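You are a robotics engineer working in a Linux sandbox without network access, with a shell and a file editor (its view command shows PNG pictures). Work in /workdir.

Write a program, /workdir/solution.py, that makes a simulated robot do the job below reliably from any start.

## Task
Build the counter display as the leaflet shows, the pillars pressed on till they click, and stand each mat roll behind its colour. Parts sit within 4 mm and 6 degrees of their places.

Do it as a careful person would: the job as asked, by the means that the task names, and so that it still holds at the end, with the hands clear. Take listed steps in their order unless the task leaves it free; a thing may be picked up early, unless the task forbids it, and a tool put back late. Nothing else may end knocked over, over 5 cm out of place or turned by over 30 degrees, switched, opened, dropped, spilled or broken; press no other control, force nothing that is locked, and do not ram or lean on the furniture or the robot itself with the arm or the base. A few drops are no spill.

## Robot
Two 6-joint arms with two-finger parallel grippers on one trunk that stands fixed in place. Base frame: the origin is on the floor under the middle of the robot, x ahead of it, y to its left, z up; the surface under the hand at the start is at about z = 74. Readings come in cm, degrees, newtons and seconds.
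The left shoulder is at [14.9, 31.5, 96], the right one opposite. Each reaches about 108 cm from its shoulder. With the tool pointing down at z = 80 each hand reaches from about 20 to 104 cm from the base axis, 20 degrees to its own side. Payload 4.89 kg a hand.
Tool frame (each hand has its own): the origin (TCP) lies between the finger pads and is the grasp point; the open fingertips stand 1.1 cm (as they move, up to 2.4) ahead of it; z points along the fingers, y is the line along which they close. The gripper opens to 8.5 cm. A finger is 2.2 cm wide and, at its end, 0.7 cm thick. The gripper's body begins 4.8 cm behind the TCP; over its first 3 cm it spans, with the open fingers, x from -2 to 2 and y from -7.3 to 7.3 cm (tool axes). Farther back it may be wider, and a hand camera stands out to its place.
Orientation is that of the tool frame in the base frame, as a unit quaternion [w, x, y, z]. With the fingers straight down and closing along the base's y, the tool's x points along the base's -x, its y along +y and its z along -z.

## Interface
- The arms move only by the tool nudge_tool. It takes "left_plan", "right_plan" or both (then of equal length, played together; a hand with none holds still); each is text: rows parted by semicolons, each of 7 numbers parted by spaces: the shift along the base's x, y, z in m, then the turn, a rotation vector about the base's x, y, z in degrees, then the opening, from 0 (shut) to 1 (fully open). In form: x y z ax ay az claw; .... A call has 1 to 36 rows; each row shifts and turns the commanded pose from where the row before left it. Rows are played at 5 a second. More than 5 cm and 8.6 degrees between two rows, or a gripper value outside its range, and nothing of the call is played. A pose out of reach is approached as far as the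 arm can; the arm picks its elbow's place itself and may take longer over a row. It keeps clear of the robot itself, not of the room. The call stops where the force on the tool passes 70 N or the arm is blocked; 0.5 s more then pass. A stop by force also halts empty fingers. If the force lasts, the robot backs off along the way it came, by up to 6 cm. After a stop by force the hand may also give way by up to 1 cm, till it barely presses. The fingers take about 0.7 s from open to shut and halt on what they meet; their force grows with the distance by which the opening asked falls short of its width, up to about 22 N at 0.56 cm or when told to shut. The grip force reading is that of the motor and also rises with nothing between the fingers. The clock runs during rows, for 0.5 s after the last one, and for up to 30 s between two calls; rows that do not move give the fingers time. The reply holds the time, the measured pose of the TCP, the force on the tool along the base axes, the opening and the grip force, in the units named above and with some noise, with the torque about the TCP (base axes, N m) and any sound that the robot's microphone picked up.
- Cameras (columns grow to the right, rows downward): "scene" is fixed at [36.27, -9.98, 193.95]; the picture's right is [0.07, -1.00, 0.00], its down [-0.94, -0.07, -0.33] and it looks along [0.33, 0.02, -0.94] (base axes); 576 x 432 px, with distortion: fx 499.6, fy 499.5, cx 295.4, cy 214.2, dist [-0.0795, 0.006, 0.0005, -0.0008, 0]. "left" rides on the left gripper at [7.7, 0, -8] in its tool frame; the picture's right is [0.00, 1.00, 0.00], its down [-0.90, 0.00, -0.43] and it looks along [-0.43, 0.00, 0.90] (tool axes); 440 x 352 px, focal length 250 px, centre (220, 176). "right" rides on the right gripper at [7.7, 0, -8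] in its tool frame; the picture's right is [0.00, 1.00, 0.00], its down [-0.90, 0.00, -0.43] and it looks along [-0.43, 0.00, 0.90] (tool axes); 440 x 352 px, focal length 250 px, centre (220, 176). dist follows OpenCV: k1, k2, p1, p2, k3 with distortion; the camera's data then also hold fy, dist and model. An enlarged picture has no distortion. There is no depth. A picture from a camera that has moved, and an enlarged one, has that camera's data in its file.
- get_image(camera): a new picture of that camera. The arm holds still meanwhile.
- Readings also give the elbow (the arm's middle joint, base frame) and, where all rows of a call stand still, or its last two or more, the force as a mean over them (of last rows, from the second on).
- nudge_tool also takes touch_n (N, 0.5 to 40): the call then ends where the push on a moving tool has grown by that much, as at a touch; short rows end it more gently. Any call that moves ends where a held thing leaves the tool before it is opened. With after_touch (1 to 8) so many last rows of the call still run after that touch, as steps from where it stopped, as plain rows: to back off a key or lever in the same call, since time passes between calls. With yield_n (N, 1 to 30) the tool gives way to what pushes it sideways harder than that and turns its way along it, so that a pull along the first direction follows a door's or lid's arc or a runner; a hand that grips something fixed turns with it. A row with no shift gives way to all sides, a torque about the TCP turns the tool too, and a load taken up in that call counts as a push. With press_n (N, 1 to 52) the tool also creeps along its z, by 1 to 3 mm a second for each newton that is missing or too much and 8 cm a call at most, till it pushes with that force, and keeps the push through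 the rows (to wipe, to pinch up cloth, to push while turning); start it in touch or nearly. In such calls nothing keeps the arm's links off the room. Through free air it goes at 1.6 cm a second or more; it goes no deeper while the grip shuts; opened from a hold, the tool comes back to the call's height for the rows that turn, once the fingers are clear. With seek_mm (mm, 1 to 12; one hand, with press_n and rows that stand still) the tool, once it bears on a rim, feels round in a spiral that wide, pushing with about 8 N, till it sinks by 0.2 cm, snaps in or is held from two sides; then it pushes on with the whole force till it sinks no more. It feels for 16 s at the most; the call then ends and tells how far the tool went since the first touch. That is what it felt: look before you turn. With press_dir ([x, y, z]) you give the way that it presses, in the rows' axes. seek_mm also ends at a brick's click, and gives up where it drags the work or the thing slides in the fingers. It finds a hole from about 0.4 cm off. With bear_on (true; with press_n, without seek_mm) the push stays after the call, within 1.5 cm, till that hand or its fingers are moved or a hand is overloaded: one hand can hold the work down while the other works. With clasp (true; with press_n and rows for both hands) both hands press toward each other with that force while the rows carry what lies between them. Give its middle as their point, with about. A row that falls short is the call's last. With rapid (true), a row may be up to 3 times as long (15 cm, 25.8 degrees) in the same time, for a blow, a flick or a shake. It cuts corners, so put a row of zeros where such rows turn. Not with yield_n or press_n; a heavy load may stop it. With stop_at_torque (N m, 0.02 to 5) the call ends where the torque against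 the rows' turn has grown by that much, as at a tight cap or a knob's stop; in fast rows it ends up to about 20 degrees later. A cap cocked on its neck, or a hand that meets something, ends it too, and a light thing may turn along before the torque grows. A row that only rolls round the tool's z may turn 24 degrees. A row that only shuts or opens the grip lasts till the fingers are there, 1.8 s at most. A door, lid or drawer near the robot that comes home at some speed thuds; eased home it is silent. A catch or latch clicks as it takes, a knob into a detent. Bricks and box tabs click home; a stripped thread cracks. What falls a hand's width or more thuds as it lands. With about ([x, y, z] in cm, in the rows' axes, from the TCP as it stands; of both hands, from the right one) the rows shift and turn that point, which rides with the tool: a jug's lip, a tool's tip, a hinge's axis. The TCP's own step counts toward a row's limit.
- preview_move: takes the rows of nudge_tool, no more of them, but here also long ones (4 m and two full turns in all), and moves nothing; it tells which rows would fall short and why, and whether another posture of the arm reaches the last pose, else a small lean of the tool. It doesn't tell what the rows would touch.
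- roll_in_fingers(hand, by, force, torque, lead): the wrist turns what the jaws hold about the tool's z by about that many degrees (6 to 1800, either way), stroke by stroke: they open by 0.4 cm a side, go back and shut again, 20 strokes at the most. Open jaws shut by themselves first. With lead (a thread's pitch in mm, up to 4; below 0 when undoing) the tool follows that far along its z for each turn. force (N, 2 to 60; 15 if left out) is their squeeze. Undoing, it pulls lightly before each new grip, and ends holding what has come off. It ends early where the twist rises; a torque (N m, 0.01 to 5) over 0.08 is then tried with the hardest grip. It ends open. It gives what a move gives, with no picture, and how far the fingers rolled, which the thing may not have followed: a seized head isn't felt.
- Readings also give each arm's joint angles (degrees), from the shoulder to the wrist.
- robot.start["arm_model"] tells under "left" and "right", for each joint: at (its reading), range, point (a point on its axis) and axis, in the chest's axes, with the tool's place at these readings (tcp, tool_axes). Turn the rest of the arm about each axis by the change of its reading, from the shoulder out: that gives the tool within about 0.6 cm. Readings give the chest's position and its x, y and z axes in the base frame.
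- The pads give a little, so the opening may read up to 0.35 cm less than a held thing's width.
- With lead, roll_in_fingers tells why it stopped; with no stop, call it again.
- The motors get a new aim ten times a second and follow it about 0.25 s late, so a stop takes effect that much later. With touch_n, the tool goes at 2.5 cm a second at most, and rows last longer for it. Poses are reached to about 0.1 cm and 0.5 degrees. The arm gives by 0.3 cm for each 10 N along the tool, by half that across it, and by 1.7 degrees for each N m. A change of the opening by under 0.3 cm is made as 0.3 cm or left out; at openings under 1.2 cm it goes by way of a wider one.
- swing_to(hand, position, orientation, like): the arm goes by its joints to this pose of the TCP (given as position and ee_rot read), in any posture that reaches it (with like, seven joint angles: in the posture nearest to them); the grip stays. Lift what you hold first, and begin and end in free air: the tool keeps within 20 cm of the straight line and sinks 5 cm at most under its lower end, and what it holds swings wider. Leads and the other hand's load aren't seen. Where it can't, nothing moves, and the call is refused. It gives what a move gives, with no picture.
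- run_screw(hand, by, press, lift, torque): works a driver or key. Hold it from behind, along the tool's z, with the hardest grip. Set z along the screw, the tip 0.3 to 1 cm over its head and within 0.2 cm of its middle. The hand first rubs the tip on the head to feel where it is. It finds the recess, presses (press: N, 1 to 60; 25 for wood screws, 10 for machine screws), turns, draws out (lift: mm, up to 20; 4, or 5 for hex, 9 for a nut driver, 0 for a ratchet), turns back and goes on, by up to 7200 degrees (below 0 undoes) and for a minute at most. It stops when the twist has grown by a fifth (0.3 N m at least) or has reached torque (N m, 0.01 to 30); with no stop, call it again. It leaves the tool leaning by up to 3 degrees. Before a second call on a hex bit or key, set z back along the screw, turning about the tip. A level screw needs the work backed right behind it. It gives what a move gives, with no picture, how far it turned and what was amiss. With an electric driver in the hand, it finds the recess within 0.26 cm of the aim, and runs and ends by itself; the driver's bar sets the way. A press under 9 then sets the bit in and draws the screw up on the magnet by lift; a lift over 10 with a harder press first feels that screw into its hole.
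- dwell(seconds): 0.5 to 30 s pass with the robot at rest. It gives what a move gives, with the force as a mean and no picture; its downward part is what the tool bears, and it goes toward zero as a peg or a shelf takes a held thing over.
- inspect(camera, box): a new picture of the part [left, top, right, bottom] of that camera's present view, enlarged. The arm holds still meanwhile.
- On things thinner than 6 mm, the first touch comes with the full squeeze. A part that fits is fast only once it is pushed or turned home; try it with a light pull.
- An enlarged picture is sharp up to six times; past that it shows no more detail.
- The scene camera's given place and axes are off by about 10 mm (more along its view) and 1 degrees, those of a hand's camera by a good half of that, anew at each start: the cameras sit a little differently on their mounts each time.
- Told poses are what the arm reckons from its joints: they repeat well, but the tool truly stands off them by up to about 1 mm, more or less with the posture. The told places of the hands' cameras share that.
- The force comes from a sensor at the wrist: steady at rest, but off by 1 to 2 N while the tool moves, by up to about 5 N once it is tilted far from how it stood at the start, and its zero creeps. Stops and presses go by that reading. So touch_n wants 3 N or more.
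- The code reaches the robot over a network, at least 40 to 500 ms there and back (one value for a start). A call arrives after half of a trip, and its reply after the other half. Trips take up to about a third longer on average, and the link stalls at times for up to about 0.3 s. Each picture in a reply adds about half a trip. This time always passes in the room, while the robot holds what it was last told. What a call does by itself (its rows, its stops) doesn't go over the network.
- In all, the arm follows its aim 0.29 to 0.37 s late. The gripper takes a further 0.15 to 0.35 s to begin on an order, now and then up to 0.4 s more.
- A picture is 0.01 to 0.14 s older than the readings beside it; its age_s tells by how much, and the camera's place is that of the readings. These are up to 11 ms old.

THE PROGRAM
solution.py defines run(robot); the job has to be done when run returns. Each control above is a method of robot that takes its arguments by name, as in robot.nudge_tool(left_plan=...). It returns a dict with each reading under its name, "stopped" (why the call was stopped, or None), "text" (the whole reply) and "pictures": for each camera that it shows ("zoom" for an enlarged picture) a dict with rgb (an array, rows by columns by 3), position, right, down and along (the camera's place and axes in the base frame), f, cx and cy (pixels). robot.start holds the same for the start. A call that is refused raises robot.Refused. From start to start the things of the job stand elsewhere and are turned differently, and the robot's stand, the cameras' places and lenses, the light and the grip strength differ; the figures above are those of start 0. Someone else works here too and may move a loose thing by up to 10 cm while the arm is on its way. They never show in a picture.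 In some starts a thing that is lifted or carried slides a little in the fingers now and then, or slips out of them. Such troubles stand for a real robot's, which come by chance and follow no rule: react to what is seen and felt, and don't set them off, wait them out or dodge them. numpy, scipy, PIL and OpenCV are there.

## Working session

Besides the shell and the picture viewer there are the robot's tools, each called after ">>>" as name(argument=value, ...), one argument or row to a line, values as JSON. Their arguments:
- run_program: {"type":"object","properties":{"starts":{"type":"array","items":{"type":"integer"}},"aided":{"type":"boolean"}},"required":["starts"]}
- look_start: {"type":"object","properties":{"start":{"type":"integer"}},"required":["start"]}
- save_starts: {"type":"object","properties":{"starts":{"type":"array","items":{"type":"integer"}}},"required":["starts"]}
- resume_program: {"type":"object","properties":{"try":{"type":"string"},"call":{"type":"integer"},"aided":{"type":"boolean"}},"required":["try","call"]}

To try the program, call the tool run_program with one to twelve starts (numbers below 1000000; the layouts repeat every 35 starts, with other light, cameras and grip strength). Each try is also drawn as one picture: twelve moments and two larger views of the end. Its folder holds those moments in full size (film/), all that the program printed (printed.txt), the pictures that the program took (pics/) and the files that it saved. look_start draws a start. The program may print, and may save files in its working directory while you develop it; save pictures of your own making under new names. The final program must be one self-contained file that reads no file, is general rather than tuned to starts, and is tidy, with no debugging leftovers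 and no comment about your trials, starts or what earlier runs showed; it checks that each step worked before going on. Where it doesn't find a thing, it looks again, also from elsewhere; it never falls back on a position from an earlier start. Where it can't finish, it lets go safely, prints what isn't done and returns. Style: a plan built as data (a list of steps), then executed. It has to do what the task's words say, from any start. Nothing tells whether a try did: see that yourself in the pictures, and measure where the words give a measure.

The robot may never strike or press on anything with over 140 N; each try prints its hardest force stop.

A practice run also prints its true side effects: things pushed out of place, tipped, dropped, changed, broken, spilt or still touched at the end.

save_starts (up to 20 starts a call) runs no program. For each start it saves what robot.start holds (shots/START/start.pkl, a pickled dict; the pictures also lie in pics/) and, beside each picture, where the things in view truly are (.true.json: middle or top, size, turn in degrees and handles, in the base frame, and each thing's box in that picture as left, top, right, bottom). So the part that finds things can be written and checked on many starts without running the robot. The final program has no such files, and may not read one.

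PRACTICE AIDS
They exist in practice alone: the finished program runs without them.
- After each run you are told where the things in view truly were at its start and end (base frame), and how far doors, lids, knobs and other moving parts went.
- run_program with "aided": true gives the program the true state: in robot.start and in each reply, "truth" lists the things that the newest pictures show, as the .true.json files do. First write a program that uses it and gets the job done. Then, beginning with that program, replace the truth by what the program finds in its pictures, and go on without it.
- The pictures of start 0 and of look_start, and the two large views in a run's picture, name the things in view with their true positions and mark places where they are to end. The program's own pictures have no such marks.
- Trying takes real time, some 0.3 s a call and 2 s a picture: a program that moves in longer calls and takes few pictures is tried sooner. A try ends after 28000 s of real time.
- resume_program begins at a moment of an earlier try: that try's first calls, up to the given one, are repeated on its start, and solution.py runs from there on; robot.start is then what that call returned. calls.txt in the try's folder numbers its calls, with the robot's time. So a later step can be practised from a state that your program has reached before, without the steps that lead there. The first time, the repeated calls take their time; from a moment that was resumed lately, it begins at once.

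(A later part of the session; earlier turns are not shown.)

```bash
cd /workdir && cat src/p3_vision.py
```

```text
# ---------------------------------------------------------------- pictures

TABLE_COLOUR = np.array([120, 150, 180], np.float32)
HUES = [(TABLE, -0.22, 0.18), (FLOOR, -0.27, -0.21), (WHITE, 0.02, -0.03), (WOOD, 0.22, -0.32),
        (RED, 1.0, -0.08), (PINK, 0.45, 0.13), (PURPLE, 0.4, 0.45), (PURPLE, 0.8, 0.7)]


def white_balance(colour, usual):
    """The gains that give the table its known colour; the usual ones where it hardly shows."""
    red, green, blue = colour.transpose(2, 0, 1)
    table = (blue > 1.2 * red) & (blue > 1.07 * green) & (green > 1.06 * red) & (blue > 80)
    return TABLE_COLOUR / np.median(colour[table], axis=0) if table.mean() > 0.15 else usual


def colour_labels(colour):
    red, green, blue = np.log(colour + 6).transpose(2, 0, 1)
    misfit = [(red - green - a) ** 2 + (blue - green - b) ** 2 for _, a, b in HUES]
    labels = np.array([hue[0] for hue in HUES], np.uint8)[np.argmin(misfit, axis=0)]
    light, blueness = colour.mean(2), blue - red
    labels[(labels == WHITE) & (blueness > 0.08) & (light < 215)] = TABLE
    labels[(labels & (WHITE | TABLE) > 0) & (light < 112 - 115 * blueness.clip(0, 0.5))] = DARK
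    return labels


class Picture:
    """A hand camera's picture: its colours, their labels and the camera's pose."""

    def __init__(self, shot, pose, gains):
        self.pose, self.focal = pose, shot["f"]
        self.centre = np.array([shot["cx"], shot["cy"]]) - 0.5
        self.size = np.array(shot["rgb"].shape[1::-1])
        colour = cv2.GaussianBlur(np.float32(shot["rgb"]), (0, 0), 0.7)
        self.gains = white_balance(colour, gains)
        self.colour = colour * self.gains
        self.labels = colour_labels(self.colour)

    def project(self, points):
        local = (points - self.pose[:3, 3]) @ self.pose[:3, :3]
        depth = np.maximum(local[..., 2], 0.5)
        return self.focal * local[..., :2] / depth[..., None] + self.centre, depth

    def ahead(self, solid):
        """The corners of that part of a solid which lies ahead of the camera."""
        corners = solid.corners()
        depth = (corners - self.pose[:3, 3]) @ self.pose[:3, 2] - 2
        front = depth > 0
        share = depth[front, None] / (depth[front, None] - depth[~front])
        cuts = corners[front, None] + share[..., None] * (corners[~front] - corners[front, None])
        return np.vstack([corners[front], cuts.reshape(-1, 3)])

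    def read(self, image, pixels, mode=cv2.INTER_NEAREST):
        return cv2.remap(image, np.float32(pixels), None, mode, borderValue=0)

    def rays(self, step):
        """The directions, in the camera's frame, through the middles of squares so many pixels wide."""
        columns, rows = np.meshgrid(*(np.arange((step - 1) / 2, length, step) for length in self.size))
        rays = np.dstack([columns - self.centre[0], rows - self.centre[1], 0 * rows + self.focal])
        return rays / np.linalg.norm(rays, axis=2, keepdims=True)

    def blot(self, balls, margin):
        """Takes the labels off what these balls cover."""
        centres = apply(inv(self.pose), balls[:, :3])
        ahead = (centres[:, 2] > 0) & (np.linalg.norm(centres, axis=1) > balls[:, 3] + 3)
        centres, radii = centres[ahead], balls[ahead, 3] + margin
        along = self.rays(4) @ centres.T
        covered = np.uint8(((centres ** 2).sum(1) - along ** 2 < radii ** 2).any(2))
        self.labels[cv2.resize(covered, self.size.tolist(), interpolation=cv2.INTER_NEAREST) > 0] = 0

    def labels_without(self, solids):
        labels = self.labels.copy()
        for corners in map(self.ahead, solids):
            if len(corners):
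                hull = cv2.convexHull(np.int32(self.project(corners)[0] + 0.5))
                cv2.fillConvexPoly(labels, hull, 0)
                cv2.polylines(labels, [hull], True, 0, 3)
        return labels


# ---------------------------------------------------------------- searching the table

CELL = 0.5
GRID = np.stack(np.meshgrid(np.arange(48, 135, CELL), np.arange(-66, 66, CELL), indexing="ij"), -1)


def at_height(flat, height):
    return np.concatenate([flat, np.full(flat.shape[:-1] + (1,), TABLE_TOP + height)], -1)


def evidence(pictures, known, height, colours):
    """For each place at this height, how many pictures show: anything, these colours, others."""
    masks = [solid for thing in known for solid in thing.solids()
             if (solid.colours or WHITE | DARK | TABLE) & colours or solid.corners()[:, 2].max() > TABLE_TOP + height + 1]
    points = at_height(GRID, height)
    labels = np.stack([p.read(p.labels_without(masks), p.project(points)[0]) for p in pictures])
    shown = (labels > 0, labels & colours > 0, (labels > 0) & (labels & (colours | FLOOR) == 0))
    return [np.float32(count.sum(0)) for count in shown]


def mean_over(region, counts):
    return cv2.filter2D(counts, -1, np.float32(region / region.sum()), borderType=cv2.BORDER_CONSTANT)


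def table_share(pictures, known, width):
    """For each place, how much of a square this wide around it shows the bare table."""
    seen, table, _ = evidence(pictures, known, 0.0, TABLE)
    square = np.ones((int(width / CELL) | 1,) * 2)
    return mean_over(square, table / np.maximum(seen, 1)) / (mean_over(square, seen.clip(0, 1)) + 0.1)


def search(pictures, known, kind, rest, layers, yaws):
    """The likeliest places for a thing that rests so: its sections filled, their surroundings not."""
    reach = int((np.linalg.norm(Thing(kind, rest).corners()[:, :2], axis=1).max() + 2) / CELL)
    steps = np.arange(-reach, reach + 1) * CELL
    window = np.stack(np.meshgrid(steps, steps, indexing="ij"), -1)
    counts = [evidence(pictures, known, *layer) for layer in layers]
    on_table = table_share(pictures, known, 12 + 2 * reach * CELL) > 0.12
    totals = []
    for yaw in yaws:
        thing, total = Thing(kind, shift(z=TABLE_TOP) @ turn(z=yaw) @ rest), 0
        for (height, _), (seen, alike, other) in zip(layers, counts):
            points = at_height(window, height)
            gap = thing.gap(points)
            for hole in thing.solids(HOLES):
                off_centre = np.linalg.norm((points - hole.pose[:3, 3])[..., :2], axis=-1)
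                gap = np.maximum(gap, hole.half[0] - off_centre)
            inside, around = gap < 0.1, (gap > 0.4) & (gap < 1.4)
            filled = mean_over(inside, alike) / (mean_over(inside, seen) + 0.4)
            clear = (mean_over(around, other) + 0.1) / (mean_over(around, seen) + 0.2)
            total = total + on_table * filled * clear / len(layers)
        totals.append(total)
    best, turns = np.max(totals, axis=0), np.argmax(totals, axis=0)
    for _ in range(4):
        cell = np.unravel_index(best.argmax(), best.shape)
        pose = shift(*GRID[cell], TABLE_TOP) @ turn(z=yaws[turns[cell]]) @ rest
        yield best[cell], Thing(kind, pose)
        best = best * (np.linalg.norm(GRID - GRID[cell], axis=-1) > reach * CELL)


# ---------------------------------------------------------------- fitting outlines

ROUGH, FINE = (1.2, 0.8, 0.5, 0.3), (0.5, 0.3, 0.2, 0.15)  # how far off edges are sought, in turn


def outline(picture, solid):
    """Points on a solid's outline and the outward directions there in the picture."""
    corners, eye = picture.ahead(solid), apply(inv(solid.pose), picture.pose[:3, 3])
    edge_on = abs(eye[solid.half.argmin()]) < 0.2 * np.linalg.norm(eye)
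    if not len(corners) or (edge_on and solid.half.min() < 0.25 and not solid.is_rod):
        return np.zeros((0, 3)), np.zeros((0, 2))
    pixels = picture.project(corners)[0]
    first = cv2.convexHull(np.float32(pixels), returnPoints=False)[:, 0]
    second = np.roll(first, -1)
    sides = pixels[second] - pixels[first]
    lengths = np.hypot(*sides.T) + 1e-9
    normals = sides[:, ::-1] * [1, -1] / lengths[:, None]
    lengths = np.minimum(lengths, 900)
    ends = np.cumsum(lengths)
    along = np.linspace(0, ends[-1], int(max(ends[-1] / 6, 20)), endpoint=False)
    side = np.searchsorted(ends, along)
    left = ((ends[side] - along) / lengths[side])[:, None]
    return corners[first[side]] * left + corners[second[side]] * (1 - left), normals[side]


def hole_outline(picture, hole):
    """Points on the rim of what shows through a hole, and the directions into it."""
    corners = hole.corners()
    rims = picture.project(corners)[0].reshape(2, -1, 2)
    tangents = (np.roll(rims, -1, 1) - np.roll(rims, 1, 1)).reshape(-1, 2)
    normals = tangents[:, ::-1] * [1, -1] / (np.hypot(*tangents.T)[:, None] + 1e-9)
    normals *= np.sign((normals * (rims.mean(1, keepdims=True) - rims).reshape(-1, 2)).sum(1))[:, None]
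    eye, local = apply(inv(hole.pose), picture.pose[:3, 3]), apply(inv(hole.pose), corners)
    opposite = local + (eye - local) * (2 * local[:, 2:] / (local[:, 2:] - eye[2]))
    shows = np.hypot(*opposite[:, :2].T) < hole.half[0]
    return corners[shows], normals[shows]


def expected_edges(picture, thing, scene):
    """The points of a thing's outline that should show: point, direction and inner colours."""
    eye, parts = picture.pose[:3, 3], []
    own = thing.solids()
    around = [solid for other in scene if other is not thing for solid in other.solids()]
    rims = [(s, s, *outline(picture, s)) for s in own if s.colours]
    rims += [(own[0], hole, *hole_outline(picture, hole)) for hole in thing.solids(HOLES)]
    for owner, rim, points, normals in rims:
        pixels = picture.project(points)[0]
        inside = ((pixels > 3) & (pixels < picture.size - 4)).all(1)
        parts += [np.column_stack([points, normals, np.full((len(points), 2), [
            rim.colours, next(k for k, s in enumerate(own) if s is owner)])])[inside]]
    edges = np.vstack(parts)
    edges = edges[::len(edges) // 400 + 1]
    points, normals, colours, owners = edges[:, :3], edges[:, 3:5], np.uint8(edges[:, 5]), edges[:, 6]
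    pixels, depth = picture.project(points)
    beside = points + (normals @ picture.pose[:3, :2].T) * (3 * depth / picture.focal)[:, None]
    solids = own + around
    others = owners != np.arange(len(solids))[:, None]
    margins = [-0.06] * len(own) + [0.1] * len(around)
    hidden = np.array([s.entry(eye, points, m) for s, m in zip(solids, margins)]) < 1 - 0.3 / depth
    behind = np.where(others, [s.entry(eye, beside, 0 if s.colours else -0.03) for s in solids], np.inf)
    backdrop = np.array([s.colours for s in solids])[behind.argmin(0)] * np.isfinite(behind.min(0))
    shows = ~(hidden & others).any(0) & ((backdrop == 0) | (colours & backdrop != backdrop))
    return points[shows], normals[shows], colours[shows]


def measure_edges(picture, points, normals, colours, span):
    """How many pixels outward of each point its edge lies: NaN if none, nothing if unseen."""
    pixels, depth = picture.project(points)
    reach = np.maximum(span * picture.focal / depth, 2.0)
    steps = np.arange(-int(2 * reach.max()) - 6, int(2 * reach.max()) + 7) / 2
    lines = pixels[:, None] + steps[:, None] * normals[:, None]
    across = (normals[:, ::-1] * [1, -1])[:, None]
    profile = sum(picture.read(picture.colour, lines + k * across, cv2.INTER_LINEAR) for k in (-1, 0, 1))
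    labels = picture.read(picture.labels, lines)
    change = (profile[:, 6:-4] - profile[:, 4:-6]) / 3
    tint = profile[:, :-10] / (np.linalg.norm(profile[:, :-10], axis=2, keepdims=True) + 1)
    slope = np.linalg.norm(change - 0.78 * tint * (change * tint).sum(2, keepdims=True), axis=2)
    inner, outer = labels[:, :-10], labels[:, 10:]
    steps = steps[5:-5]
    step_out = (inner & colours[:, None] > 0) & (outer & colours[:, None] == 0) & (outer > 0)
    # The pillars mirror their surroundings and the base's sides are white too: there the shade tells.
    light = np.log(profile[..., 2] + 1)
    drop = (light[:, :-10] - light[:, 10:]) * (outer > 0)
    dimmed = (np.maximum.accumulate(light, 1) - light)[:, :-10] > 0.12
    dark, white = colours[:, None] == DARK, colours[:, None] == WHITE
    step_out |= dark & (inner & (DARK | TABLE | WHITE) > 0) & (drop < -0.14)
    step_out |= white & (inner == WHITE) & (drop > 0.08)
    step_out &= ~(white & dimmed)
    # In a glare the wood is nearly white, but still warmer than what is beside it.
    warmth = np.log(profile[..., 0] + 1) - light
    cooler = (warmth[:, :-10] > 0.1) & (warmth[:, 10:] < np.minimum(warmth[:, :-10] - 0.13, 0.1))
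    step_out |= (colours[:, None] == WOOD) & (inner == WHITE) & (outer > 0) & cooler
    peak = (slope >= np.roll(slope, 1, 1)) & (slope >= np.roll(slope, -1, 1)) & (slope > 3)
    merit = np.sqrt(slope) * step_out * peak * np.maximum(1 - (steps / reach[:, None]) ** 2, 0)
    best, row = merit.argmax(1).clip(1, len(steps) - 2), np.arange(len(points))
    before, top, after = (slope[row, best + k] for k in (-1, 0, 1))
    offsets = steps[best] + 0.25 * (before - after) / np.minimum(before - 2 * top + after, -1e-6)
    middle = len(steps) // 2
    seen = (inner[:, middle] > 0) & (outer[:, middle] > 0)
    return np.where(merit[row, best] > 0, offsets, np.nan), seen


class Freedom:
    """One unknown motion that things or cameras share, each about its own pivot."""

    def __init__(self, movers, spread, pivots=None):
        self.movers, self.spread = movers, np.array(spread, float)
        pivots = pivots or [mover.pose for mover in movers]
        self.pivots = [inv(mover.pose) @ pivot for mover, pivot in zip(movers, pivots)]
        self.amount = np.zeros(6)

    def effect(self, mover, points, pulls):
        if mover not in self.movers:
            return np.zeros((len(points), 6))
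        frame = mover.pose @ self.pivots[self.movers.index(mover)]
        twist = np.radians(np.cross(points - frame[:3, 3], pulls))
        return np.hstack([pulls @ frame[:3, :3], twist @ frame[:3, :3]]) * self.spread

    def move(self, amount):
        self.amount += amount
        for mover, pivot in zip(self.movers, self.pivots):
            mover.pose = mover.pose @ pivot @ offset(amount * self.spread) @ inv(pivot)


def sliding(things, spread=2.0):
    """The freedom of things that may shift and turn together on the table."""
    pivot = shift(*things[0].middle())
    spin = 0 if things[0].is_rod() and not things[0].is_lying() else 8 * spread
    return Freedom(things, [spread, spread, 0, 0, 0, spin], [pivot] * len(things))


def fit(pictures, things, freedoms, scene, spans):
    """Moves things and cameras within their freedoms till the outlines lie on the edges seen."""
    for span in spans:
        effects, errors, weights = [np.zeros((0, 6 * len(freedoms)))], [np.zeros(0)], [np.zeros(0)]
        for picture, thing in product(pictures, things):
            points, normals, colours = expected_edges(picture, thing, scene)
            if len(points) < 5:
                continue
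            offsets = measure_edges(picture, points, normals, colours, span)[0]
            found = np.isfinite(offsets)
            points, normals, offsets = points[found], normals[found], offsets[found]
            pixels, depth = picture.project(points)
            slant = -((pixels - picture.centre) * normals).sum(1) / picture.focal
            pulls = np.column_stack([normals, slant]) @ picture.pose[:3, :3].T
            noise = np.hypot(0.4 * depth / picture.focal, max(0.015, (span - 0.2) / 4))
            effect = np.hstack([f.effect(thing, points, pulls) - f.effect(picture, points, pulls)
                                for f in freedoms])
            effects.append(effect / noise[:, None])
            errors.append(offsets * depth / picture.focal / noise)
            weights.append(np.full(len(points), min(1, 30 / (len(points) + 1))))
        effect, error, weight = np.vstack(effects), np.concatenate(errors), np.concatenate(weights)
        moved = np.concatenate([f.amount for f in freedoms])
        step = np.zeros(len(moved))
        for tolerance in (8, 4, 2, 1.5, 1.5):
            trusted = effect.T * weight / (1 + ((error - effect @ step) / tolerance) ** 2) ** 2
            step = np.linalg.solve(trusted @ effect + np.eye(len(step)), trusted @ error - moved)
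        for freedom, amount in zip(freedoms, step.reshape(-1, 6)):
            freedom.move(amount)


def support(pictures, things, scene, span=0.15):
    """The share of the things' outlines that is seen where it is expected."""
    found = expected = 0
    for picture, thing in product(pictures, things):
        points, normals, colours = expected_edges(picture, thing, scene)
        if len(points):
            offsets, seen = measure_edges(picture, points, normals, colours, span)
            found, expected = found + np.isfinite(offsets[seen]).sum(), expected + seen.sum()
    return found / (expected + 5)


def likeness(picture, thing):
    """The share of a thing's area in a picture that has the colours which the thing has there."""
    solids, eye = thing.solids(), picture.pose[:3, 3]
    points = eye + picture.rays(4).reshape(-1, 3) @ picture.pose[:3, :3].T
    entries = np.array([solid.entry(eye, points, 0.02 * bool(solid.colours)) for solid in solids])
    colours = np.array([solid.colours for solid in solids])[entries.argmin(0)] * np.isfinite(entries.min(0))
    labels = picture.labels[2::4, 2::4].ravel()
    return np.count_nonzero(labels & colours) / (np.count_nonzero(labels * colours) + 1)


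def needed(thing):
    """The support that confirms a thing. The deck needs more: a hole further on it looks alike."""
    return 0.72 if thing.kind == "deck" else 0.45


def follow(pictures, things, group, scene, spread=2.0):
    """Fits things near their place, and the group that moves along; tells whether they are there."""
    before, results = [member.pose for member in group], []
    for spans, doubt in ((FINE, 0), ((1.2, 0.8) + FINE, 0.03)):
        fit(pictures, things, [sliding(group, spread)], scene, spans)
        results.append((support(pictures, things, scene) - doubt, [member.pose for member in group]))
        for member, pose in zip(group, before):
            member.pose = pose
        if results[-1][0] > 0.85:
            break
    score, poses = max(results, key=lambda result: result[0])
    if score > needed(things[0]):
        for member, pose in zip(group, poses):
            member.pose = pose
    return score > needed(things[0])


# ---------------------------------------------------------------- finding things

ALL_ROUND, HALF_ROUND = np.arange(0, 360, 6), np.arange(0, 180, 6)


def lying(radius, length):
    return shift(-length / 2, 0, radius) @ turn(y=90)


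# For each kind the ways it may rest: its pose, the sections that give it away, the turns to try.
RESTS = {
    "base": [(np.eye(4), [(1.8, WHITE)], HALF_ROUND)],
    "deck": [(shift(z=height), [(height + 0.5, WOOD)], ALL_ROUND) for height in (0, 8)],
    "roll holder": [(np.eye(4), [(3.0, WOOD)], HALF_ROUND)],
    "card": [(shift(z=1.6), [(13.1, RED), (16.1, RED)], np.arange(-180, 0, 4))],
    "leaflet": [(np.eye(4), [(0.3, WHITE | WOOD | PINK | RED)], np.arange(-126, -53, 4))],
    "pillar": [(np.eye(4), [(h, DARK) for h in (1.0, 3.0, 5.5)], [0]),
               (lying(1.0, 7.0), [(1.0, DARK)], np.arange(0, 360, 12))],
    **{kind: [(shift(z=0.6), [(15.4, colour)], [0]),
              (lying(1.6, 15.0), [(1.6, colour | WHITE)], np.arange(0, 180, 8))]
       for kind, colour in zip(COLUMNS, (RED, PINK, PURPLE))},
}


def variants(thing):
    """The poses that a search does not tell apart."""
    if thing.kind == "leaflet":
        return [Thing(thing.kind, thing.pose @ shift(x)) for x in (0, -6, 6)]
    if thing.kind == "pillar" and thing.is_lying():
        return [thing, Thing(thing.kind, thing.pose @ shift(z=6) @ turn(x=180))]
    return [thing]


def find(kind, pictures, known, rests=None):
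    """The thing of this kind that the pictures show best besides the known ones, and how well."""
    best = (0, None)
    for rest in rests or RESTS[kind]:
        for score, thing in search(pictures, known, kind, *rest):
            if score < max(best[0], 0.15):
                break
            for guess in variants(thing):
                vague = (4, 3, 2) if kind == "leaflet" else ()
                fit(pictures, [guess], [sliding([guess], 4.0)], known, vague + ROUGH)
                merit = np.sqrt(score) * support(pictures, [guess], known, 0.2)
                best = max(best, (merit, guess), key=lambda pair: pair[0])
    return best


HEIGHTS = np.arange(0.5, 26)
FLIPS = [np.eye(4), turn(x=180), turn(y=180), turn(z=180)]


def probes(part, dice):
    """A part's most telling solid, and points around its middle that have its colour or not."""
    body = part.solids()[0]
    solids = [solid for solid in part.solids() if solid.colours and not solid.colours & WHITE]
    points = part.middle() + dice.uniform(-1, 1, (4000, 3)) * (body.half + 2 * (body.half > 0.5))
    gap = np.min([solid.gap(points) for solid in solids], axis=0)
    for hole in part.solids(HOLES):
        gap = np.maximum(gap, hole.half[0] - np.hypot(*(points - hole.pose[:3, 3]).T[:2]))
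    largest = max(solids, key=lambda solid: solid.half.prod())
    points -= largest.pose[:3, 3]
    return largest, points[gap < 0.1][:80], points[(gap > 0.6) & (gap < 2)][:120]


def search_space(pictures, known, kind):
    """The likeliest poses of a part at any height and slant: it is filled, its surroundings not."""
    part, dice = Thing(kind, np.eye(4)), np.random.default_rng(0)
    core, inside, around = probes(part, dice)
    masks = [thing for thing in known if thing.kind != "base"]
    seen, alike, _ = np.stack([evidence(pictures, masks, h, core.colours) for h in HEIGHTS], -1)
    origin, steps = np.array([*GRID[0, 0], TABLE_TOP + HEIGHTS[0]]), np.array([CELL, CELL, 1])
    size = np.linalg.norm(part.solids()[0].half)
    promise = gaussian_filter((alike / (seen + 1)) ** 3, size / 5 / steps)
    promise *= table_share(pictures, known, 12 + 2 * size)[..., None] > 0.55
    promise[..., HEIGHTS > size + max(thing.middle()[2] - TABLE_TOP for thing in known)] = 0

    def share(points, turns, middles):
        cells = (points @ turns.as_matrix().transpose(0, 2, 1) + middles[:, None] - origin) / steps
        found, shown = (map_coordinates(counts, cells.T, order=1).mean(0) for counts in (alike, seen))
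        return found / (shown + 0.5)

    for _ in range(5):
        spot = np.unravel_index(promise.argmax(), promise.shape) * steps + origin
        turns, middles = Rotation.random(3000, dice), np.tile(spot, (3000, 1))
        for spread in 0.3 * 0.7 ** np.arange(9):
            turns = Rotation.from_rotvec(dice.normal(0, spread, middles.shape)) * turns
            middles = middles + dice.normal(0, spread * size, middles.shape)
            scores = share(inside, turns, middles) * (1 - share(around, turns, middles))
            best = np.argsort(-scores)[:50].repeat(16)
            turns, middles = turns[best], middles[best]
        pose = shift(*middles[0]) @ turn(*turns[0].as_rotvec(degrees=True))
        yield [Thing(kind, pose @ flip @ inv(core.pose)) for flip in FLIPS]
        promise[np.linalg.norm(GRID - spot[:2], axis=-1) < size] = 0


def tumbling(part, spread=2.0):
    """The freedom of a part that may have come to rest in any way."""
    return Freedom([part], [spread] * 3 + [8 * spread] * 3, [shift(*part.middle())])


def find_fallen(kind, pictures, known):
    """The part of this kind that the pictures show best in any pose, and its support."""
    best = (0, None)
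    for guesses in search_space(pictures, known, kind):
        for guess in guesses:
            if kind not in ("pillar", "deck") or guess.pose[2, 2] > -0.5:  # not on peg or rail
                fit(pictures, [guess], [tumbling(guess)], known, (2, 1.5) + ROUGH + FINE)
                best = max(best, (support(pictures, [guess], known, 0.2), guess), key=lambda pair: pair[0])
        if best[0] > 0.8:
            break
    return best


def look_for(kind, pictures, known, may_have_fallen):
    """A further thing of this kind, or None."""
    score, thing = find(kind, pictures, known)
    thing = thing if score > (0.42 if kind == "pillar" else 0.2) else None
    shown = support(pictures, [thing], known, 0.2) if thing else 0
    if may_have_fallen and shown < 0.85:
        rival_shown, rival = find_fallen(kind, pictures, known)
        if rival_shown > max(shown + 0.08, 0.72 if kind in ("pillar", "deck") else 0.55):
            return rival
    return thing


def adjust_cameras(pictures, marks, spans=(2, 1.5, 1, 1, 0.7, 0.5, 0.3)):
    """Fits some things and the mount of each hand's camera, given its pictures, to each other."""
    freedoms = [Freedom(own, [0.6] * 6) for own in pictures] + [sliding([mark]) for mark in marks]
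    fit(sum(pictures, []), marks, freedoms, marks, spans)


def find_base(pictures):
    """Like find, for the base in the pictures of cameras that do not sit quite as told."""
    best = (0, None)
    for score, base in search(sum(pictures, []), [], "base", *RESTS["base"][0]):
        adjusted = [[copy(picture) for picture in own] for own in pictures]
        adjust_cameras(adjusted, [base])
        best = max(best, (score * support(sum(adjusted, []), [base], []), base), key=lambda pair: pair[0])
    return best


def face_front(base, pictures):
    """Turns the model of the base so that its recesses lie where their rims show."""
    rims = np.vstack([1.7 * circle(24) + (x, y, 1.9) for x, y in RECESSES])

    def brightness(pose):
        values = []
        for picture in pictures:
            pixels = picture.project(apply(pose, rims)[None])[0]
            light = picture.read(picture.colour, pixels, cv2.INTER_LINEAR).mean(2)
            values.append(light[picture.read(picture.labels, pixels) & (WHITE | DARK) > 0])
        return np.concatenate(values).mean()

    base.pose = min(base.pose, base.pose @ turn(z=180), key=brightness)
```

```bash
cd /workdir && cat wrap.py && cat show.py && cat t53.py && cat fake.py && ls runs/038_start78 runs/038_start78/pics | head -80
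```

```text
# ================================================================ development wrapper
import pickle, time, traceback
_LOG = open('log.txt', 'w'); _PICS = []; _STATE = {'clock': 0, 'truth': {}, 'depth': 0, 'calls': 0}
np.set_printoptions(formatter={'float_kind': lambda v: f'{v:.2f}'.replace('0.', '.', int(abs(v) < .995)).replace('-.00', '0').replace('.00', '0' if abs(v) < .5 else '')}, linewidth=200)
def log(*a):
    print(f"{_STATE['clock']:6.1f} #{_STATE['calls']:<3}" + ' ' * _STATE['depth'], *a, file=_LOG, flush=True)
class _Spy:
    def __init__(s, r): s.r = r; s.start = r.start; s.Refused = r.Refused
    def __getattr__(s, n):
        def call(**k):
            r = getattr(s.r, n)(**k); _STATE['calls'] += 1
            _STATE['clock'] = r.get('clock', _STATE['clock'])
            if r.get('truth') is not None and r.get('pictures'): _STATE['truth'] = r['truth']
            if n == 'nudge_tool':
                side = 'left' if 'left_plan' in k else 'right'
                if r['stopped'] or r.get('heard') or 'touch_n' in k or 'seek_mm' in k:
                    log('.', side[0], k.get('touch_n') or ('SEEK' if 'seek_mm' in k else None), str(r['stopped'])[:0 if 'as was asked' in str(r['stopped']) else 200], 'heard' if r.get('heard') else '', r.get('heard') or '', 'p', r[side + '_position'], 'F', r[side + '_wrist_force'], 'gap', r[side + '_finger_gap'])
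            return r
        return call
_pinit = Picture.__init__
def _pi(s, shot, pose, gains):
    _pinit(s, shot, pose, gains); s.shot = shot; s.number = len(_PICS); s.truth = _STATE['truth']; _PICS.append(s)
Picture.__init__ = _pi
_NAMES = {'base': 'display base', 'deck': 'hole deck', 'card': 'header card', 'pillar': 'pillar', 'roll holder': 'roll holder', 'leaflet': 'leaflet'}
def _terr(t, pics):
    c = apply(t.pose, [0, 0, {'pillar': 3.55, 'leaflet': 13.25, 'base': 1.5, 'deck': 1.3, 'roll holder': 1.6}.get(t.kind, 7.5)])
    q = min((x for p in pics for x in (p.truth or []) if x['name'] == _NAMES.get(t.kind, 'mat roll')), key=lambda x: np.linalg.norm(c - x['centre']), default=None)
    return '' if q is None else f"err {c - q['centre']}" + (f" yaw {(yaw_of(t.pose) - q['yaw'] + 90) % 180 - 90:.1f}" if t.kind in ('base', 'deck', 'card') else '') + f" tilt {np.degrees(np.arccos(min(1, abs(t.pose[2, 2])))):.1f}/{q['tilt']}"
_SNAPS = []
def _snap(tag, pics, things, scene):
    _SNAPS.append((tag, [(p.number, p.pose.copy(), p.labels == 0) for p in pics[:6]], [scene.index(t) if t in scene else None for t in things], [(t.kind, t.pose.copy(), t.squeeze) for t in scene]))
def _wrap(owner, name, after=None):
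    f = getattr(owner, name) if isinstance(owner, type) else owner[name]
    def g(*a, **k):
        pre = after(a, None, None) if after else None
        _STATE['depth'] += 1
        try: r = f(*a, **k)
        except Trouble as e:
            if not getattr(e, 'told', 0): log('!!', name, type(e).__name__, e); e.told = 1
            raise
        finally: _STATE['depth'] -= 1
        if after: after(a, r, pre or True)
        return r
    setattr(owner, name, g) if isinstance(owner, type) else owner.__setitem__(name, g)
def _a_settle(a, r, pre):
    t = a[1][0]
    if pre is None: return [t.pose]
    if len(a) < 5 and (len(a[0]) <= 4 or not r):
        log('settle', t.kind, r, 'pic', a[0][0].number, 'moved', (t.pose - pre[0])[:3, 3], f'sup {support(a[0], a[1], a[3]):.2f}', _terr(t, a[0]))
        _snap('settle', a[0], a[1], list(a[3]))
def _a_sight(a, r, pre):
    w, arm = a[0], a[1]
    if pre is None: return [arm.in_hand, w.carrier().pose, len(_PICS)]
    P = _PICS[pre[2]:]; d = arm.in_hand @ inv(pre[0])
    log('sight', r, 'pic', pre[2], 'inhand', d[:3, 3], turn_between(np.eye(4), d), f'sup {support(P, [arm.load], w.things):.2f}', 'carrier', (w.carrier().pose - pre[1])[:2, 3], f'{yaw_of(w.carrier().pose @ inv(pre[1])):.2f} sup {support(P, w.marks(), w.things):.2f}', _terr(arm.load, P), '|', _terr(w.carrier(), P).split(' tilt')[0])
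    _snap('sight', P, [arm.load] + w.marks(), list(w.things))
def _a_check(a, r, pre):
    pass
_cs = check_seat
def check_seat(work, arm, part, seat):
    n = len(_PICS)
    lean = None
    try: lean = _cs(work, arm, part, seat); return lean
    finally:
        P = _PICS[n:]; d = inv(work.carrier().pose @ seat) @ part.pose
        log('CHECK pic', n, *(('off', d[:3, 3], turn_between(np.eye(4), d)) if lean is None else ('lean', np.degrees(lean[:2]))), f'sup {support(P, [part], work.things):.2f} carrier {support(P, work.marks(), work.things):.2f}', _terr(part, P))
        _snap('check', P, [part] + work.marks(), list(work.things))
def _a_pick(a, r, pre):
    if pre is None:
        G = a[2].handling.grips[a[3]][1]
        log('PICK', a[2].part.kind, a[1].side, 'grip', a[3], f'tilt {np.degrees(np.arctan2(G[0, 2], -G[2, 2])):.0f}', 'at', a[2].part.pose[:3, 3], f'cost {a[2].best(a[1].side, a[3])[0]:.1f}')
def _a_locate(a, r, pre):
    if pre is not None:
        log('LOCATE', r, ' '.join(f'{t.kind[:4]}{"*" * (t in a[0].display)} {support(a[1], [t], a[0].things):.2f}' + (' ' + _terr(t, a[1])[4:].split(']')[0] + ']' if max([0] + [abs(float(v)) for v in _terr(t, a[1])[5:].split(']')[0].split()]) > .3 else '') for t in a[0].things if t.kind not in ('card holder', 'unseen')))
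        _snap('locate', a[1], [t for t in a[0].things if t.kind not in ('card holder', 'unseen')], list(a[0].things))
def _a_step(a, r, pre):
    if pre is None: log('STEP', a[1].name)
_wrap(globals(), 'follow', _a_settle); _wrap(Workplace, 'locate', _a_locate)
_wrap(globals(), 'sight_in', _a_sight); _wrap(globals(), 'pick_up', _a_pick); _wrap(globals(), 'approach'); _wrap(globals(), 'fit_part', _a_step)
for _n in ('travel', 'calibrate', 'survey', 'view'): _wrap(Workplace, _n)
for _n in _EXTRA: _wrap(globals(), _n, lambda a, r, pre, _n=_n: log(_n, '->', r if isinstance(r, bool) else '') if pre and _n not in ('hover', 'put_in', 'check_seat', 'fetch') else None)
def _final():
    tr = {}
    for p in _PICS[-6:]:
        for x in p.truth or []: tr[x['name'], tuple(np.round(x['centre'], 0))] = x
    base = next((x for x in tr.values() if x['name'] == 'display base'), None)
    if base is None: return
    B = inv(shift(*base['centre'][:2], 74) @ turn(z=base['yaw'])); out = []; ok = 0
    want = {'pillar': [(x, y, 5.55) for x, y in STUDS], 'hole deck': [(0, 0, 9.3)], 'header card': [(0, s * SLOT, 16.1) for s in (1, -1)], 'mat roll': [(x, s * y, 8.7) for x, y in RECESSES for s in (1, -1)]}
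    for x in tr.values():
        if x['name'] in want:
            e = min((apply(B, x['centre']) - w for w in want[x['name']]), key=np.linalg.norm)
            out.append(f"{x['name'].split()[-1][:4]} {np.linalg.norm(e):.2f}/{x['tilt']}")
    log('FINAL', ' '.join(sorted(out)))
_run = run
def run(robot):
    t0 = time.time()
    try: _run(_Spy(robot))
    except Exception: log(traceback.format_exc()); print(traceback.format_exc()[-400:])
    try: _final()
    except Exception: log(traceback.format_exc())
    log('END', f'real {time.time() - t0:.0f}s cpu {time.process_time():.0f}s pics {len(_PICS)}')
    pickle.dump(([dict(p.shot, pose=p.pose, gains=p.gains, truth=p.truth) for p in _PICS], _SNAPS), open('dev.pkl', 'wb'))
from dev import *
import sys
def load_run(d): return pickle.load(open(f'runs/{d}/dev.pkl','rb'))
def snap(D,n):
    """picture n with its last snapshot"""
    shots,snaps=D; sh=shots[n]; pic=Picture(sh,sh['pose'],sh['gains']); pic.rgb=sh['rgb']
    for tag,pics,idx,scene in reversed(snaps):
        for k,pose,mask in pics:
            if k==n:
                pic.pose=pose; pic.labels[mask]=0; S=[Thing(*t) for t in scene]
                return pic,[S[i] for i in idx if i is not None],S
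    return pic,[],[]
if __name__=='__main__':
    ims=[];lab=[]
    for a in sys.argv[1:]:
        if '_' in a: D=load_run(a); continue
        pic,T,S=snap(D,int(a)); im=overlay(pic,T,S); m=pic.labels==0; im[m]=im[m]*.6+np.array([40,0,40]); ims.append(im); lab.append(a)
    sheet(ims,'v/a.png',3 if len(ims)!=4 else 2,1 if len(ims)>4 else 1.3,lab)
from show import *
for d in sorted(glob.glob('runs/03[1-7]_*')+glob.glob('runs/02[5-9]_*'))[int(sys.argv[1])::2]:
    try: shots,_=load_run(d[5:])
    except Exception: continue
    if len(shots)<6: continue
    G=[]
    for k,side in ((0,'right'),(3,'left')):
        off=shift(*(mirrored(side,OVERVIEWS[0])-told(shots[k])@inv(CAMERA))[:3,3]); G.append([])
        for s in shots[k:k+3]:
            c=off@told(s); p=Picture(s,c,s['gains']); b=hand_balls(8.5); p.blot(np.column_stack([apply(c@inv(CAMERA),b[:,:3]),b[:,3]]),.7); G[-1].append(p)
    tr=[x for s in shots[:6] for x in s['truth'] or [] if x['name']=='display base']
    if not tr or np.abs(off[:3,3]).max()>3: continue
    res=[]
    for score,base in search(sum(G,[]),[],'base',*RESTS['base'][0]):
        A=[[copy(p) for p in own] for own in G]; adjust_cameras(A,[base]); res.append((np.linalg.norm(base.pose[:2,3]-tr[0]['centre'][:2])<2,score,support(sum(A,[]),[base],[])))
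    T=[r for r in res if r[0]]; F=[r for r in res if not r[0]]
    print(d[5:],'true',*(f'{r[1]:.2f} {r[2]:.2f} {r[1]*r[2]:.2f}' for r in T[:1]),'false',*(f'{r[1]:.2f} {r[2]:.2f} {r[1]*r[2]:.2f}' for r in sorted(F,key=lambda r:-r[1]*r[2])[:1]))
from show import *
def fake_work(S,tools,gaps=(8.5,8.5)):
    w=Workplace.__new__(Workplace); w.arms={}
    for side,g in zip(('right','left'),gaps):
        a=Arm.__new__(Arm); a.side=side; a.load=None; a.in_hand=None; a.gap=g; a.opening=g; a.tool=tools.get(side,mirrored(side,PARKED)); w.arms[side]=a
    w.things=S; w.display=[t for t in S if t.kind=='base']; w.tried=[]; w.setbacks=0; w.dice=np.random.default_rng(0)
    w.table=cv2.convexHull(np.float32([[55,-50],[55,50],[115,50],[115,-50]]))
    def travel(arm,goal,opening=None): arm.set_tool(goal)
    w.travel=travel
    return w
runs/038_start78:
calls.txt
dev.pkl
film
film.png
log.txt
pics
printed.txt
solution.py

runs/038_start78/pics:
000_left.json
000_left.png
000_right.json
000_right.png
000_scene.json
000_scene.png
005_right.json
005_right.png
008_right.json
008_right.png
011_right.json
011_right.png
015_left.json
015_left.png
018_left.json
018_left.png
021_left.json
021_left.png
023_left.json
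023_left.png
026_left.json
026_left.png
028_left.json
028_left.png
031_left.json
031_left.png
035_right.json
035_right.png
038_right.json
038_right.png
040_right.json
040_right.png
043_right.json
043_right.png
047_right.json
047_right.png
050_right.json
050_right.png
053_right.json
053_right.png
055_right.json
055_right.png
058_right.json
058_right.png
060_right.json
060_right.png
064_left.json
064_left.png
067_left.json
067_left.png
070_left.json
070_left.png
072_left.json
072_left.png
075_left.json
075_left.png
077_left.json
077_left.png
080_left.json
080_left.png
082_left.json
082_left.png
085_left.json
085_left.png
087_left.json
087_left.png
091_right.json
091_right.png
094_right.json
```

```bash
cd /workdir && cat src/p1_geometry.py src/p2_things.py
```

```text
"""Builds the counter display: pillars, deck, mat rolls, header card.

Lengths are in cm, angles in degrees, poses are 4 x 4 matrices in the base frame.
"""
from copy import copy
from dataclasses import dataclass, replace
from itertools import product

import cv2
import numpy as np
from scipy.ndimage import gaussian_filter, map_coordinates
from scipy.spatial.distance import cdist
from scipy.spatial.transform import Rotation


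class Trouble(Exception):
    """Something did not go as planned; the step looks again and tries anew."""


# ---------------------------------------------------------------- poses

def shift(x=0.0, y=0.0, z=0.0):
    pose = np.eye(4)
    pose[:3, 3] = x, y, z
    return pose


def turn(x=0.0, y=0.0, z=0.0):
    pose = np.eye(4)
    pose[:3, :3] = cv2.Rodrigues(np.radians([float(x), float(y), float(z)]))[0]
    return pose


def offset(six):
    return shift(*six[:3]) @ turn(*six[3:])


def apply(pose, points):
    return np.asarray(points, float) @ pose[:3, :3].T + pose[:3, 3]


def placed(pose, position):
    pose = pose.copy()
    pose[:3, 3] = position
    return pose


def turn_between(a, b):
    return Rotation.from_matrix(b[:3, :3] @ a[:3, :3].T).as_rotvec(degrees=True)


def distance(a, b):
    return np.linalg.norm(a[:3, 3] - b[:3, 3])


def yaw_of(pose):
    return np.degrees(np.arctan2(pose[1, 0], pose[0, 0]))


def straight(a, b, step=2.0, sweep=6.0):
    """The poses after a, up to b, on the straight way."""
    way, angle = b[:3, 3] - a[:3, 3], turn_between(a, b)
    count = int(max(1, np.ceil(np.linalg.norm(way) / step), np.ceil(np.linalg.norm(angle) / sweep)))
    return [placed(turn(*angle * k / count) @ a, a[:3, 3] + way * k / count)
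            for k in range(1, count + 1)]


inv = np.linalg.inv
UP = np.array([0.0, 0.0, 1.0])
DOWN = turn(y=180)


def pointing(heading, tilt, roll=0.0):
    """The tool with its fingers down, leaning by tilt towards heading."""
    return turn(z=heading) @ turn(y=-tilt) @ DOWN @ turn(z=roll)


# ---------------------------------------------------------------- the robot's shape

SHOULDER = np.array([6.0, -42.0, 96.0])
UPPER_ARM, FOREARM, WRIST_SIDE, WRIST_LINK, HAND_LENGTH = 42.5, 39.2, 13.4, 10.0, 24.2
JOINT_LOW = np.array([-150.0, -80.0, 9.0, -60.0, 14.0, -171.0])
JOINT_HIGH = np.array([150.0, 108.0, 155.0, 265.0, 166.0, 171.0])
MIRROR = {"right": np.eye(4), "left": np.diag([1.0, -1.0, 1.0, 1.0])}
FULL_GAP = 8.5
CAMERA = shift(7.7, 0, -8) @ turn(y=-25.47) @ turn(z=90)


def solve_arm(side, tools):
    """Joint angles (NaN where out of reach) and the elbow and wrist points for tool poses."""
    mirror = MIRROR[side]
    tools = mirror @ np.reshape(tools, (-1, 4, 4)) @ mirror
    x, z = tools[:, :3, 0], tools[:, :3, 2]
    wrist = tools[:, :3, 3] - HAND_LENGTH * z - SHOULDER
    radius = np.hypot(wrist[:, 0], wrist[:, 1])
    heading = np.arctan2(wrist[:, 1], wrist[:, 0]) - np.arcsin(np.minimum(WRIST_SIDE / radius, 1))
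    ahead = np.column_stack([np.cos(heading), np.sin(heading), 0 * heading])
    inward = np.cross(UP, ahead)
    pitch = np.arctan2((z * ahead).sum(1), -z[:, 2])
    link = np.cos(pitch)[:, None] * ahead + np.sin(pitch)[:, None] * UP
    knuckle = wrist - WRIST_LINK * link
    out, up = (knuckle * ahead).sum(1), knuckle[:, 2]
    cosine = (out ** 2 + up ** 2 - UPPER_ARM ** 2 - FOREARM ** 2) / (2 * UPPER_ARM * FOREARM)
    bend = np.arccos(np.clip(cosine, -1, 1))
    lift = np.arctan2(out, up) - np.arctan2(FOREARM * np.sin(bend), UPPER_ARM + FOREARM * np.cos(bend))
    swing = np.arccos(np.clip((z * inward).sum(1), -1, 1))
    roll = np.arctan2(-(np.cross(link, x) * z).sum(1), -(link * x).sum(1))
    joints = np.degrees(np.column_stack([heading, lift, bend, pitch + lift + bend, swing, roll]))
    joints[((joints < JOINT_LOW) | (joints > JOINT_HIGH)).any(1)] = np.nan
    elbow = UPPER_ARM * (np.sin(lift)[:, None] * ahead + np.cos(lift)[:, None] * UP)
    points = np.stack([elbow, knuckle - WRIST_SIDE * inward, knuckle, wrist], 1) + SHOULDER
    return joints, points @ mirror[:3, :3]


def tool_at(side, joints):
    heading, lift, bend, wrist, swing, roll = joints
    tool = (shift(*SHOULDER) @ turn(z=heading) @ turn(y=lift) @ shift(z=UPPER_ARM)
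            @ turn(y=bend) @ shift(0, WRIST_SIDE, FOREARM) @ turn(y=-wrist) @ shift(WRIST_LINK)
            @ turn(x=90 - swing) @ DOWN @ turn(z=roll) @ shift(z=HAND_LENGTH))
    return MIRROR[side] @ tool @ MIRROR[side]


def reachable(side, tools):
    return np.isfinite(solve_arm(side, tools)[0][:, 0])


def fingertip(gap):
    """How far the fingertips stand ahead of the TCP."""
    return np.sqrt(5.72 ** 2 - (gap / 2 - 0.6) ** 2) - 3.29


def hand_balls(gap):
    """The hand as balls (x, y, z, radius) in the tool frame."""
    tip, pad = fingertip(gap), gap / 2
    finger = [(x, pad + y, tip, 0.0) for x in (-1.1, 0, 1.1) for y in (0, 0.7)]
    finger += [(x, pad + 0.65, tip - back, 0.65) for x in (-0.5, 0.5) for back in (1.0, 1.9, 2.8, 3.7)]
    joint = np.array([pad + 2.1, tip - 4.9])
    elbow = np.array([5.3 + 0.15 * gap, -6.2 - 0.25 * gap])
    links = [(pad + 1.0, tip - 4.5), joint, (2 * joint + elbow) / 3, (joint + 2 * elbow) / 3, elbow]
    finger += [(x, y, z, 1.0) for x in (-0.9, 0.9) for y, z in links]
    finger += [(0, 1.2, -6.7, 1.9), (0, 2.6, -8.8, 1.9), (-4.2, 0.7, -9.3, 1.5)]
    body = [(2.7 * np.cos(a), 2.7 * np.sin(a), -11.3, 1.3) for a in np.arange(8) * np.pi / 4]
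    body += [(0, 0, z, 4.1) for z in (-14.0, -17.0, -20.5, -24.0, -26.5)]
    body += [(8.1, 0, -9.9, 2.1), (5.2, 0, -11.4, 1.0)]
    finger = np.array(finger, float)
    return np.vstack([finger, finger * [1, -1, 1, 1], body])


def arm_balls(side, tools, carried):
    """Centres (one set for each pose) and radii of the balls that cover arm, hand and load."""
    tools = np.reshape(tools, (-1, 4, 4))
    elbow, first, second, third = solve_arm(side, tools)[1].transpose(1, 0, 2)
    links = [elbow + (first - elbow) * k for k in np.linspace(0.2, 1.0, 8)]
    links += [first + (second - first) * k for k in (-0.15, 0.35, 0.7, 1.0)]
    links += [second + (third - second) * k for k in (-0.25, 0.5)]
    inward, shoulder = second - first, apply(MIRROR[side], SHOULDER)
    upper = [shoulder + (elbow - shoulder) * k + inward for k in (0.4, 0.6, 0.8)]
    upper += [elbow + inward * k for k in (0, 0.6, 1.2)]
    hand = carried[:, :3] @ tools[:, :3, :3].transpose(0, 2, 1) + tools[:, None, :3, 3]
    return (np.concatenate([hand, np.stack(links + upper, 1)], 1),
            np.r_[carried[:, 3], [4.8] * len(links), [6.5] * len(upper)])



# ---------------------------------------------------------------- the things

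TABLE_TOP = 74.0
TABLE, FLOOR, WHITE, DARK, WOOD, RED, PINK, PURPLE = (1 << bit for bit in range(8))


@dataclass
class Solid:
    """A box, or a rod along z. Where it has colours, its outline is looked for in pictures."""
    pose: np.ndarray
    half: np.ndarray
    colours: int
    is_rod: bool = False
    taper: float = 1.0

    def corners(self):
        x, y, z = self.half
        if self.is_rod:
            rim = circle(32) * self.half
        else:
            rim = np.array([(x, y, 0), (-x, y, 0), (-x, -y, 0), (x, -y, 0)])
        return apply(self.pose, np.vstack([rim - z * UP, self.taper * rim + z * UP]))

    def gap(self, points):
        """The signed distance of points from the surface."""
        local = np.abs((points - self.pose[:3, 3]) @ self.pose[:3, :3])
        if self.is_rod:
            local[..., 0], local[..., 1] = np.hypot(local[..., 0], local[..., 1]), 0
        over = local - self.half
        return np.linalg.norm(np.maximum(over, 0), axis=-1) + np.minimum(over.max(-1), 0)

    def entry(self, eye, points, margin):
        """Where the rays from the eye (0) through points (1) enter; infinite where they miss."""
        size = np.maximum(self.half + margin, 1e-4)
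        start = (eye - self.pose[:3, 3]) @ self.pose[:3, :3] / size
        way = (points - eye) @ self.pose[:3, :3] / size + 1e-9
        planes = np.stack([(sign - start) / way for sign in (-1, 1)])
        near, far = planes.min(0).max(1), planes.max(0).min(1)
        if self.is_rod:
            square = (way[:, :2] ** 2).sum(1)
            closest = -(way[:, :2] @ start[:2]) / square
            miss = ((start[:2] + closest[:, None] * way[:, :2]) ** 2).sum(1)
            chord = np.sqrt(np.maximum(1 - miss, 0) / square)
            near, far = np.maximum(near, closest - chord), np.minimum(far, closest + chord)
        return np.where((near < far) & (far > 0), near, np.inf)

    def balls(self):
        radius = self.half.min()
        axes = [np.linspace(-h, h, int(np.ceil(h)) + 1) for h in self.half - radius]
        centres = apply(self.pose, np.stack(np.meshgrid(*axes), -1).reshape(-1, 3))
        return np.column_stack([centres, np.full(len(centres), radius)])


def circle(count):
    angles = np.arange(count) * 2 * np.pi / count
    return np.column_stack([np.cos(angles), np.sin(angles), 0 * angles])


def block(length, width, low, high, colours=0, y=0.0):
    return Solid(shift(0, y, (low + high) / 2), np.array([length, width, high - low]) / 2, colours)


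def rod(radius, low, high, colours=0, x=0.0, y=0.0):
    half = np.array([radius, radius, (high - low) / 2])
    return Solid(shift(x, y, (low + high) / 2), half, colours, True)


def mat_roll(colour):
    """A mat roll: its ends and its label have its colour, the bands between them are white."""
    return [rod(1.6, 0, 15), rod(1.6, 0.15, 1.1, colour), rod(1.6, 1.1, 3.35, WHITE),
            rod(1.6, 3.95, 11, colour), rod(1.6, 11.65, 13.9, WHITE), rod(1.6, 13.9, 14.85, colour)]


def leaf(side, colours=0):
    """One of the two boards of the leaflet's stand."""
    return Solid(shift(0, 4.75 * side, 13.25) @ turn(x=20 * side), np.array([21, 0.15, 14.1]), colours)


# Each thing's origin is the middle of its underside; its front is towards -y.
STUDS = [(x, y) for x in (-10.4, 10.4) for y in (-5.7, 5.7)]
COLUMNS = {"red roll": -5.8, "pink roll": 0.0, "purple roll": 5.8}
ROWS = (-4.2, 1.6)
RECESSES = [(x, y) for x in COLUMNS.values() for y in ROWS]
SLOT = 5.7
SHAPES = {
    "base": [block(24, 15, 0, 2), block(24, 15, 1.99, 2, WHITE)] + [rod(0.4, 2, 3, 0, *at) for at in STUDS],
    "pillar": [rod(0.98, 0, 6, DARK), rod(0.49, 6, 6.8, DARK),
               replace(rod(0.49, 6.8, 7.1, DARK), taper=0.6)],
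    "deck": [block(24, 15, 0, 0.6, WOOD), block(18.1, 1.5, 0.6, 2.6, WOOD, SLOT)],
    "card": [block(17, 0.4, 0, 15, WHITE | RED | PINK)]
    + [block(17, 0.02, 10.5, 15, RED | PINK, y) for y in (-0.2, 0.2)],
    "roll holder": [block(19, 12.8, 0, 3.2, WOOD)],
    "card holder": [block(20, 7, 0, 1.6), block(18.1, 1.5, 1.6, 3.4)],
    "table": [block(300, 300, -30, 0)],
    "unseen": [block(140, 70, 0, 17), block(140, 30, 0, 27, 0, 28)],
    "leaflet": [leaf(-1, WHITE), leaf(1), block(41, 18.5, 0, 0.4)],
    **{kind: mat_roll(colour) for kind, colour in zip(COLUMNS, (RED, PINK, PURPLE))},
}
HOLES = {"deck": [rod(1.78, 0, 0.45, WOOD, *at) for at in RECESSES]}


@dataclass(eq=False)
class Thing:
    kind: str
    pose: np.ndarray
    squeeze: float = 1.0  # a roll gives between the fingers

    def solids(self, shapes=SHAPES):
        return [replace(solid, pose=self.pose @ solid.pose, half=solid.half * (1, self.squeeze, 1))
                for solid in shapes.get(self.kind, [])]

    def corners(self):
        return np.vstack([solid.corners() for solid in self.solids()])

    def is_rod(self):
        return SHAPES[self.kind][0].is_rod

    def is_lying(self):
        return abs(self.pose[2, 2]) < 0.5

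    def middle(self):
        return self.solids()[0].pose[:3, 3]

    def gap(self, points):
        return np.min([solid.gap(points) for solid in self.solids()], axis=0)


THE_TABLE = Thing("table", shift(90, 0, TABLE_TOP))
UNSEEN = Thing("unseen", shift(90, 0, TABLE_TOP) @ turn(z=-90))  # where things may stand before a look
```

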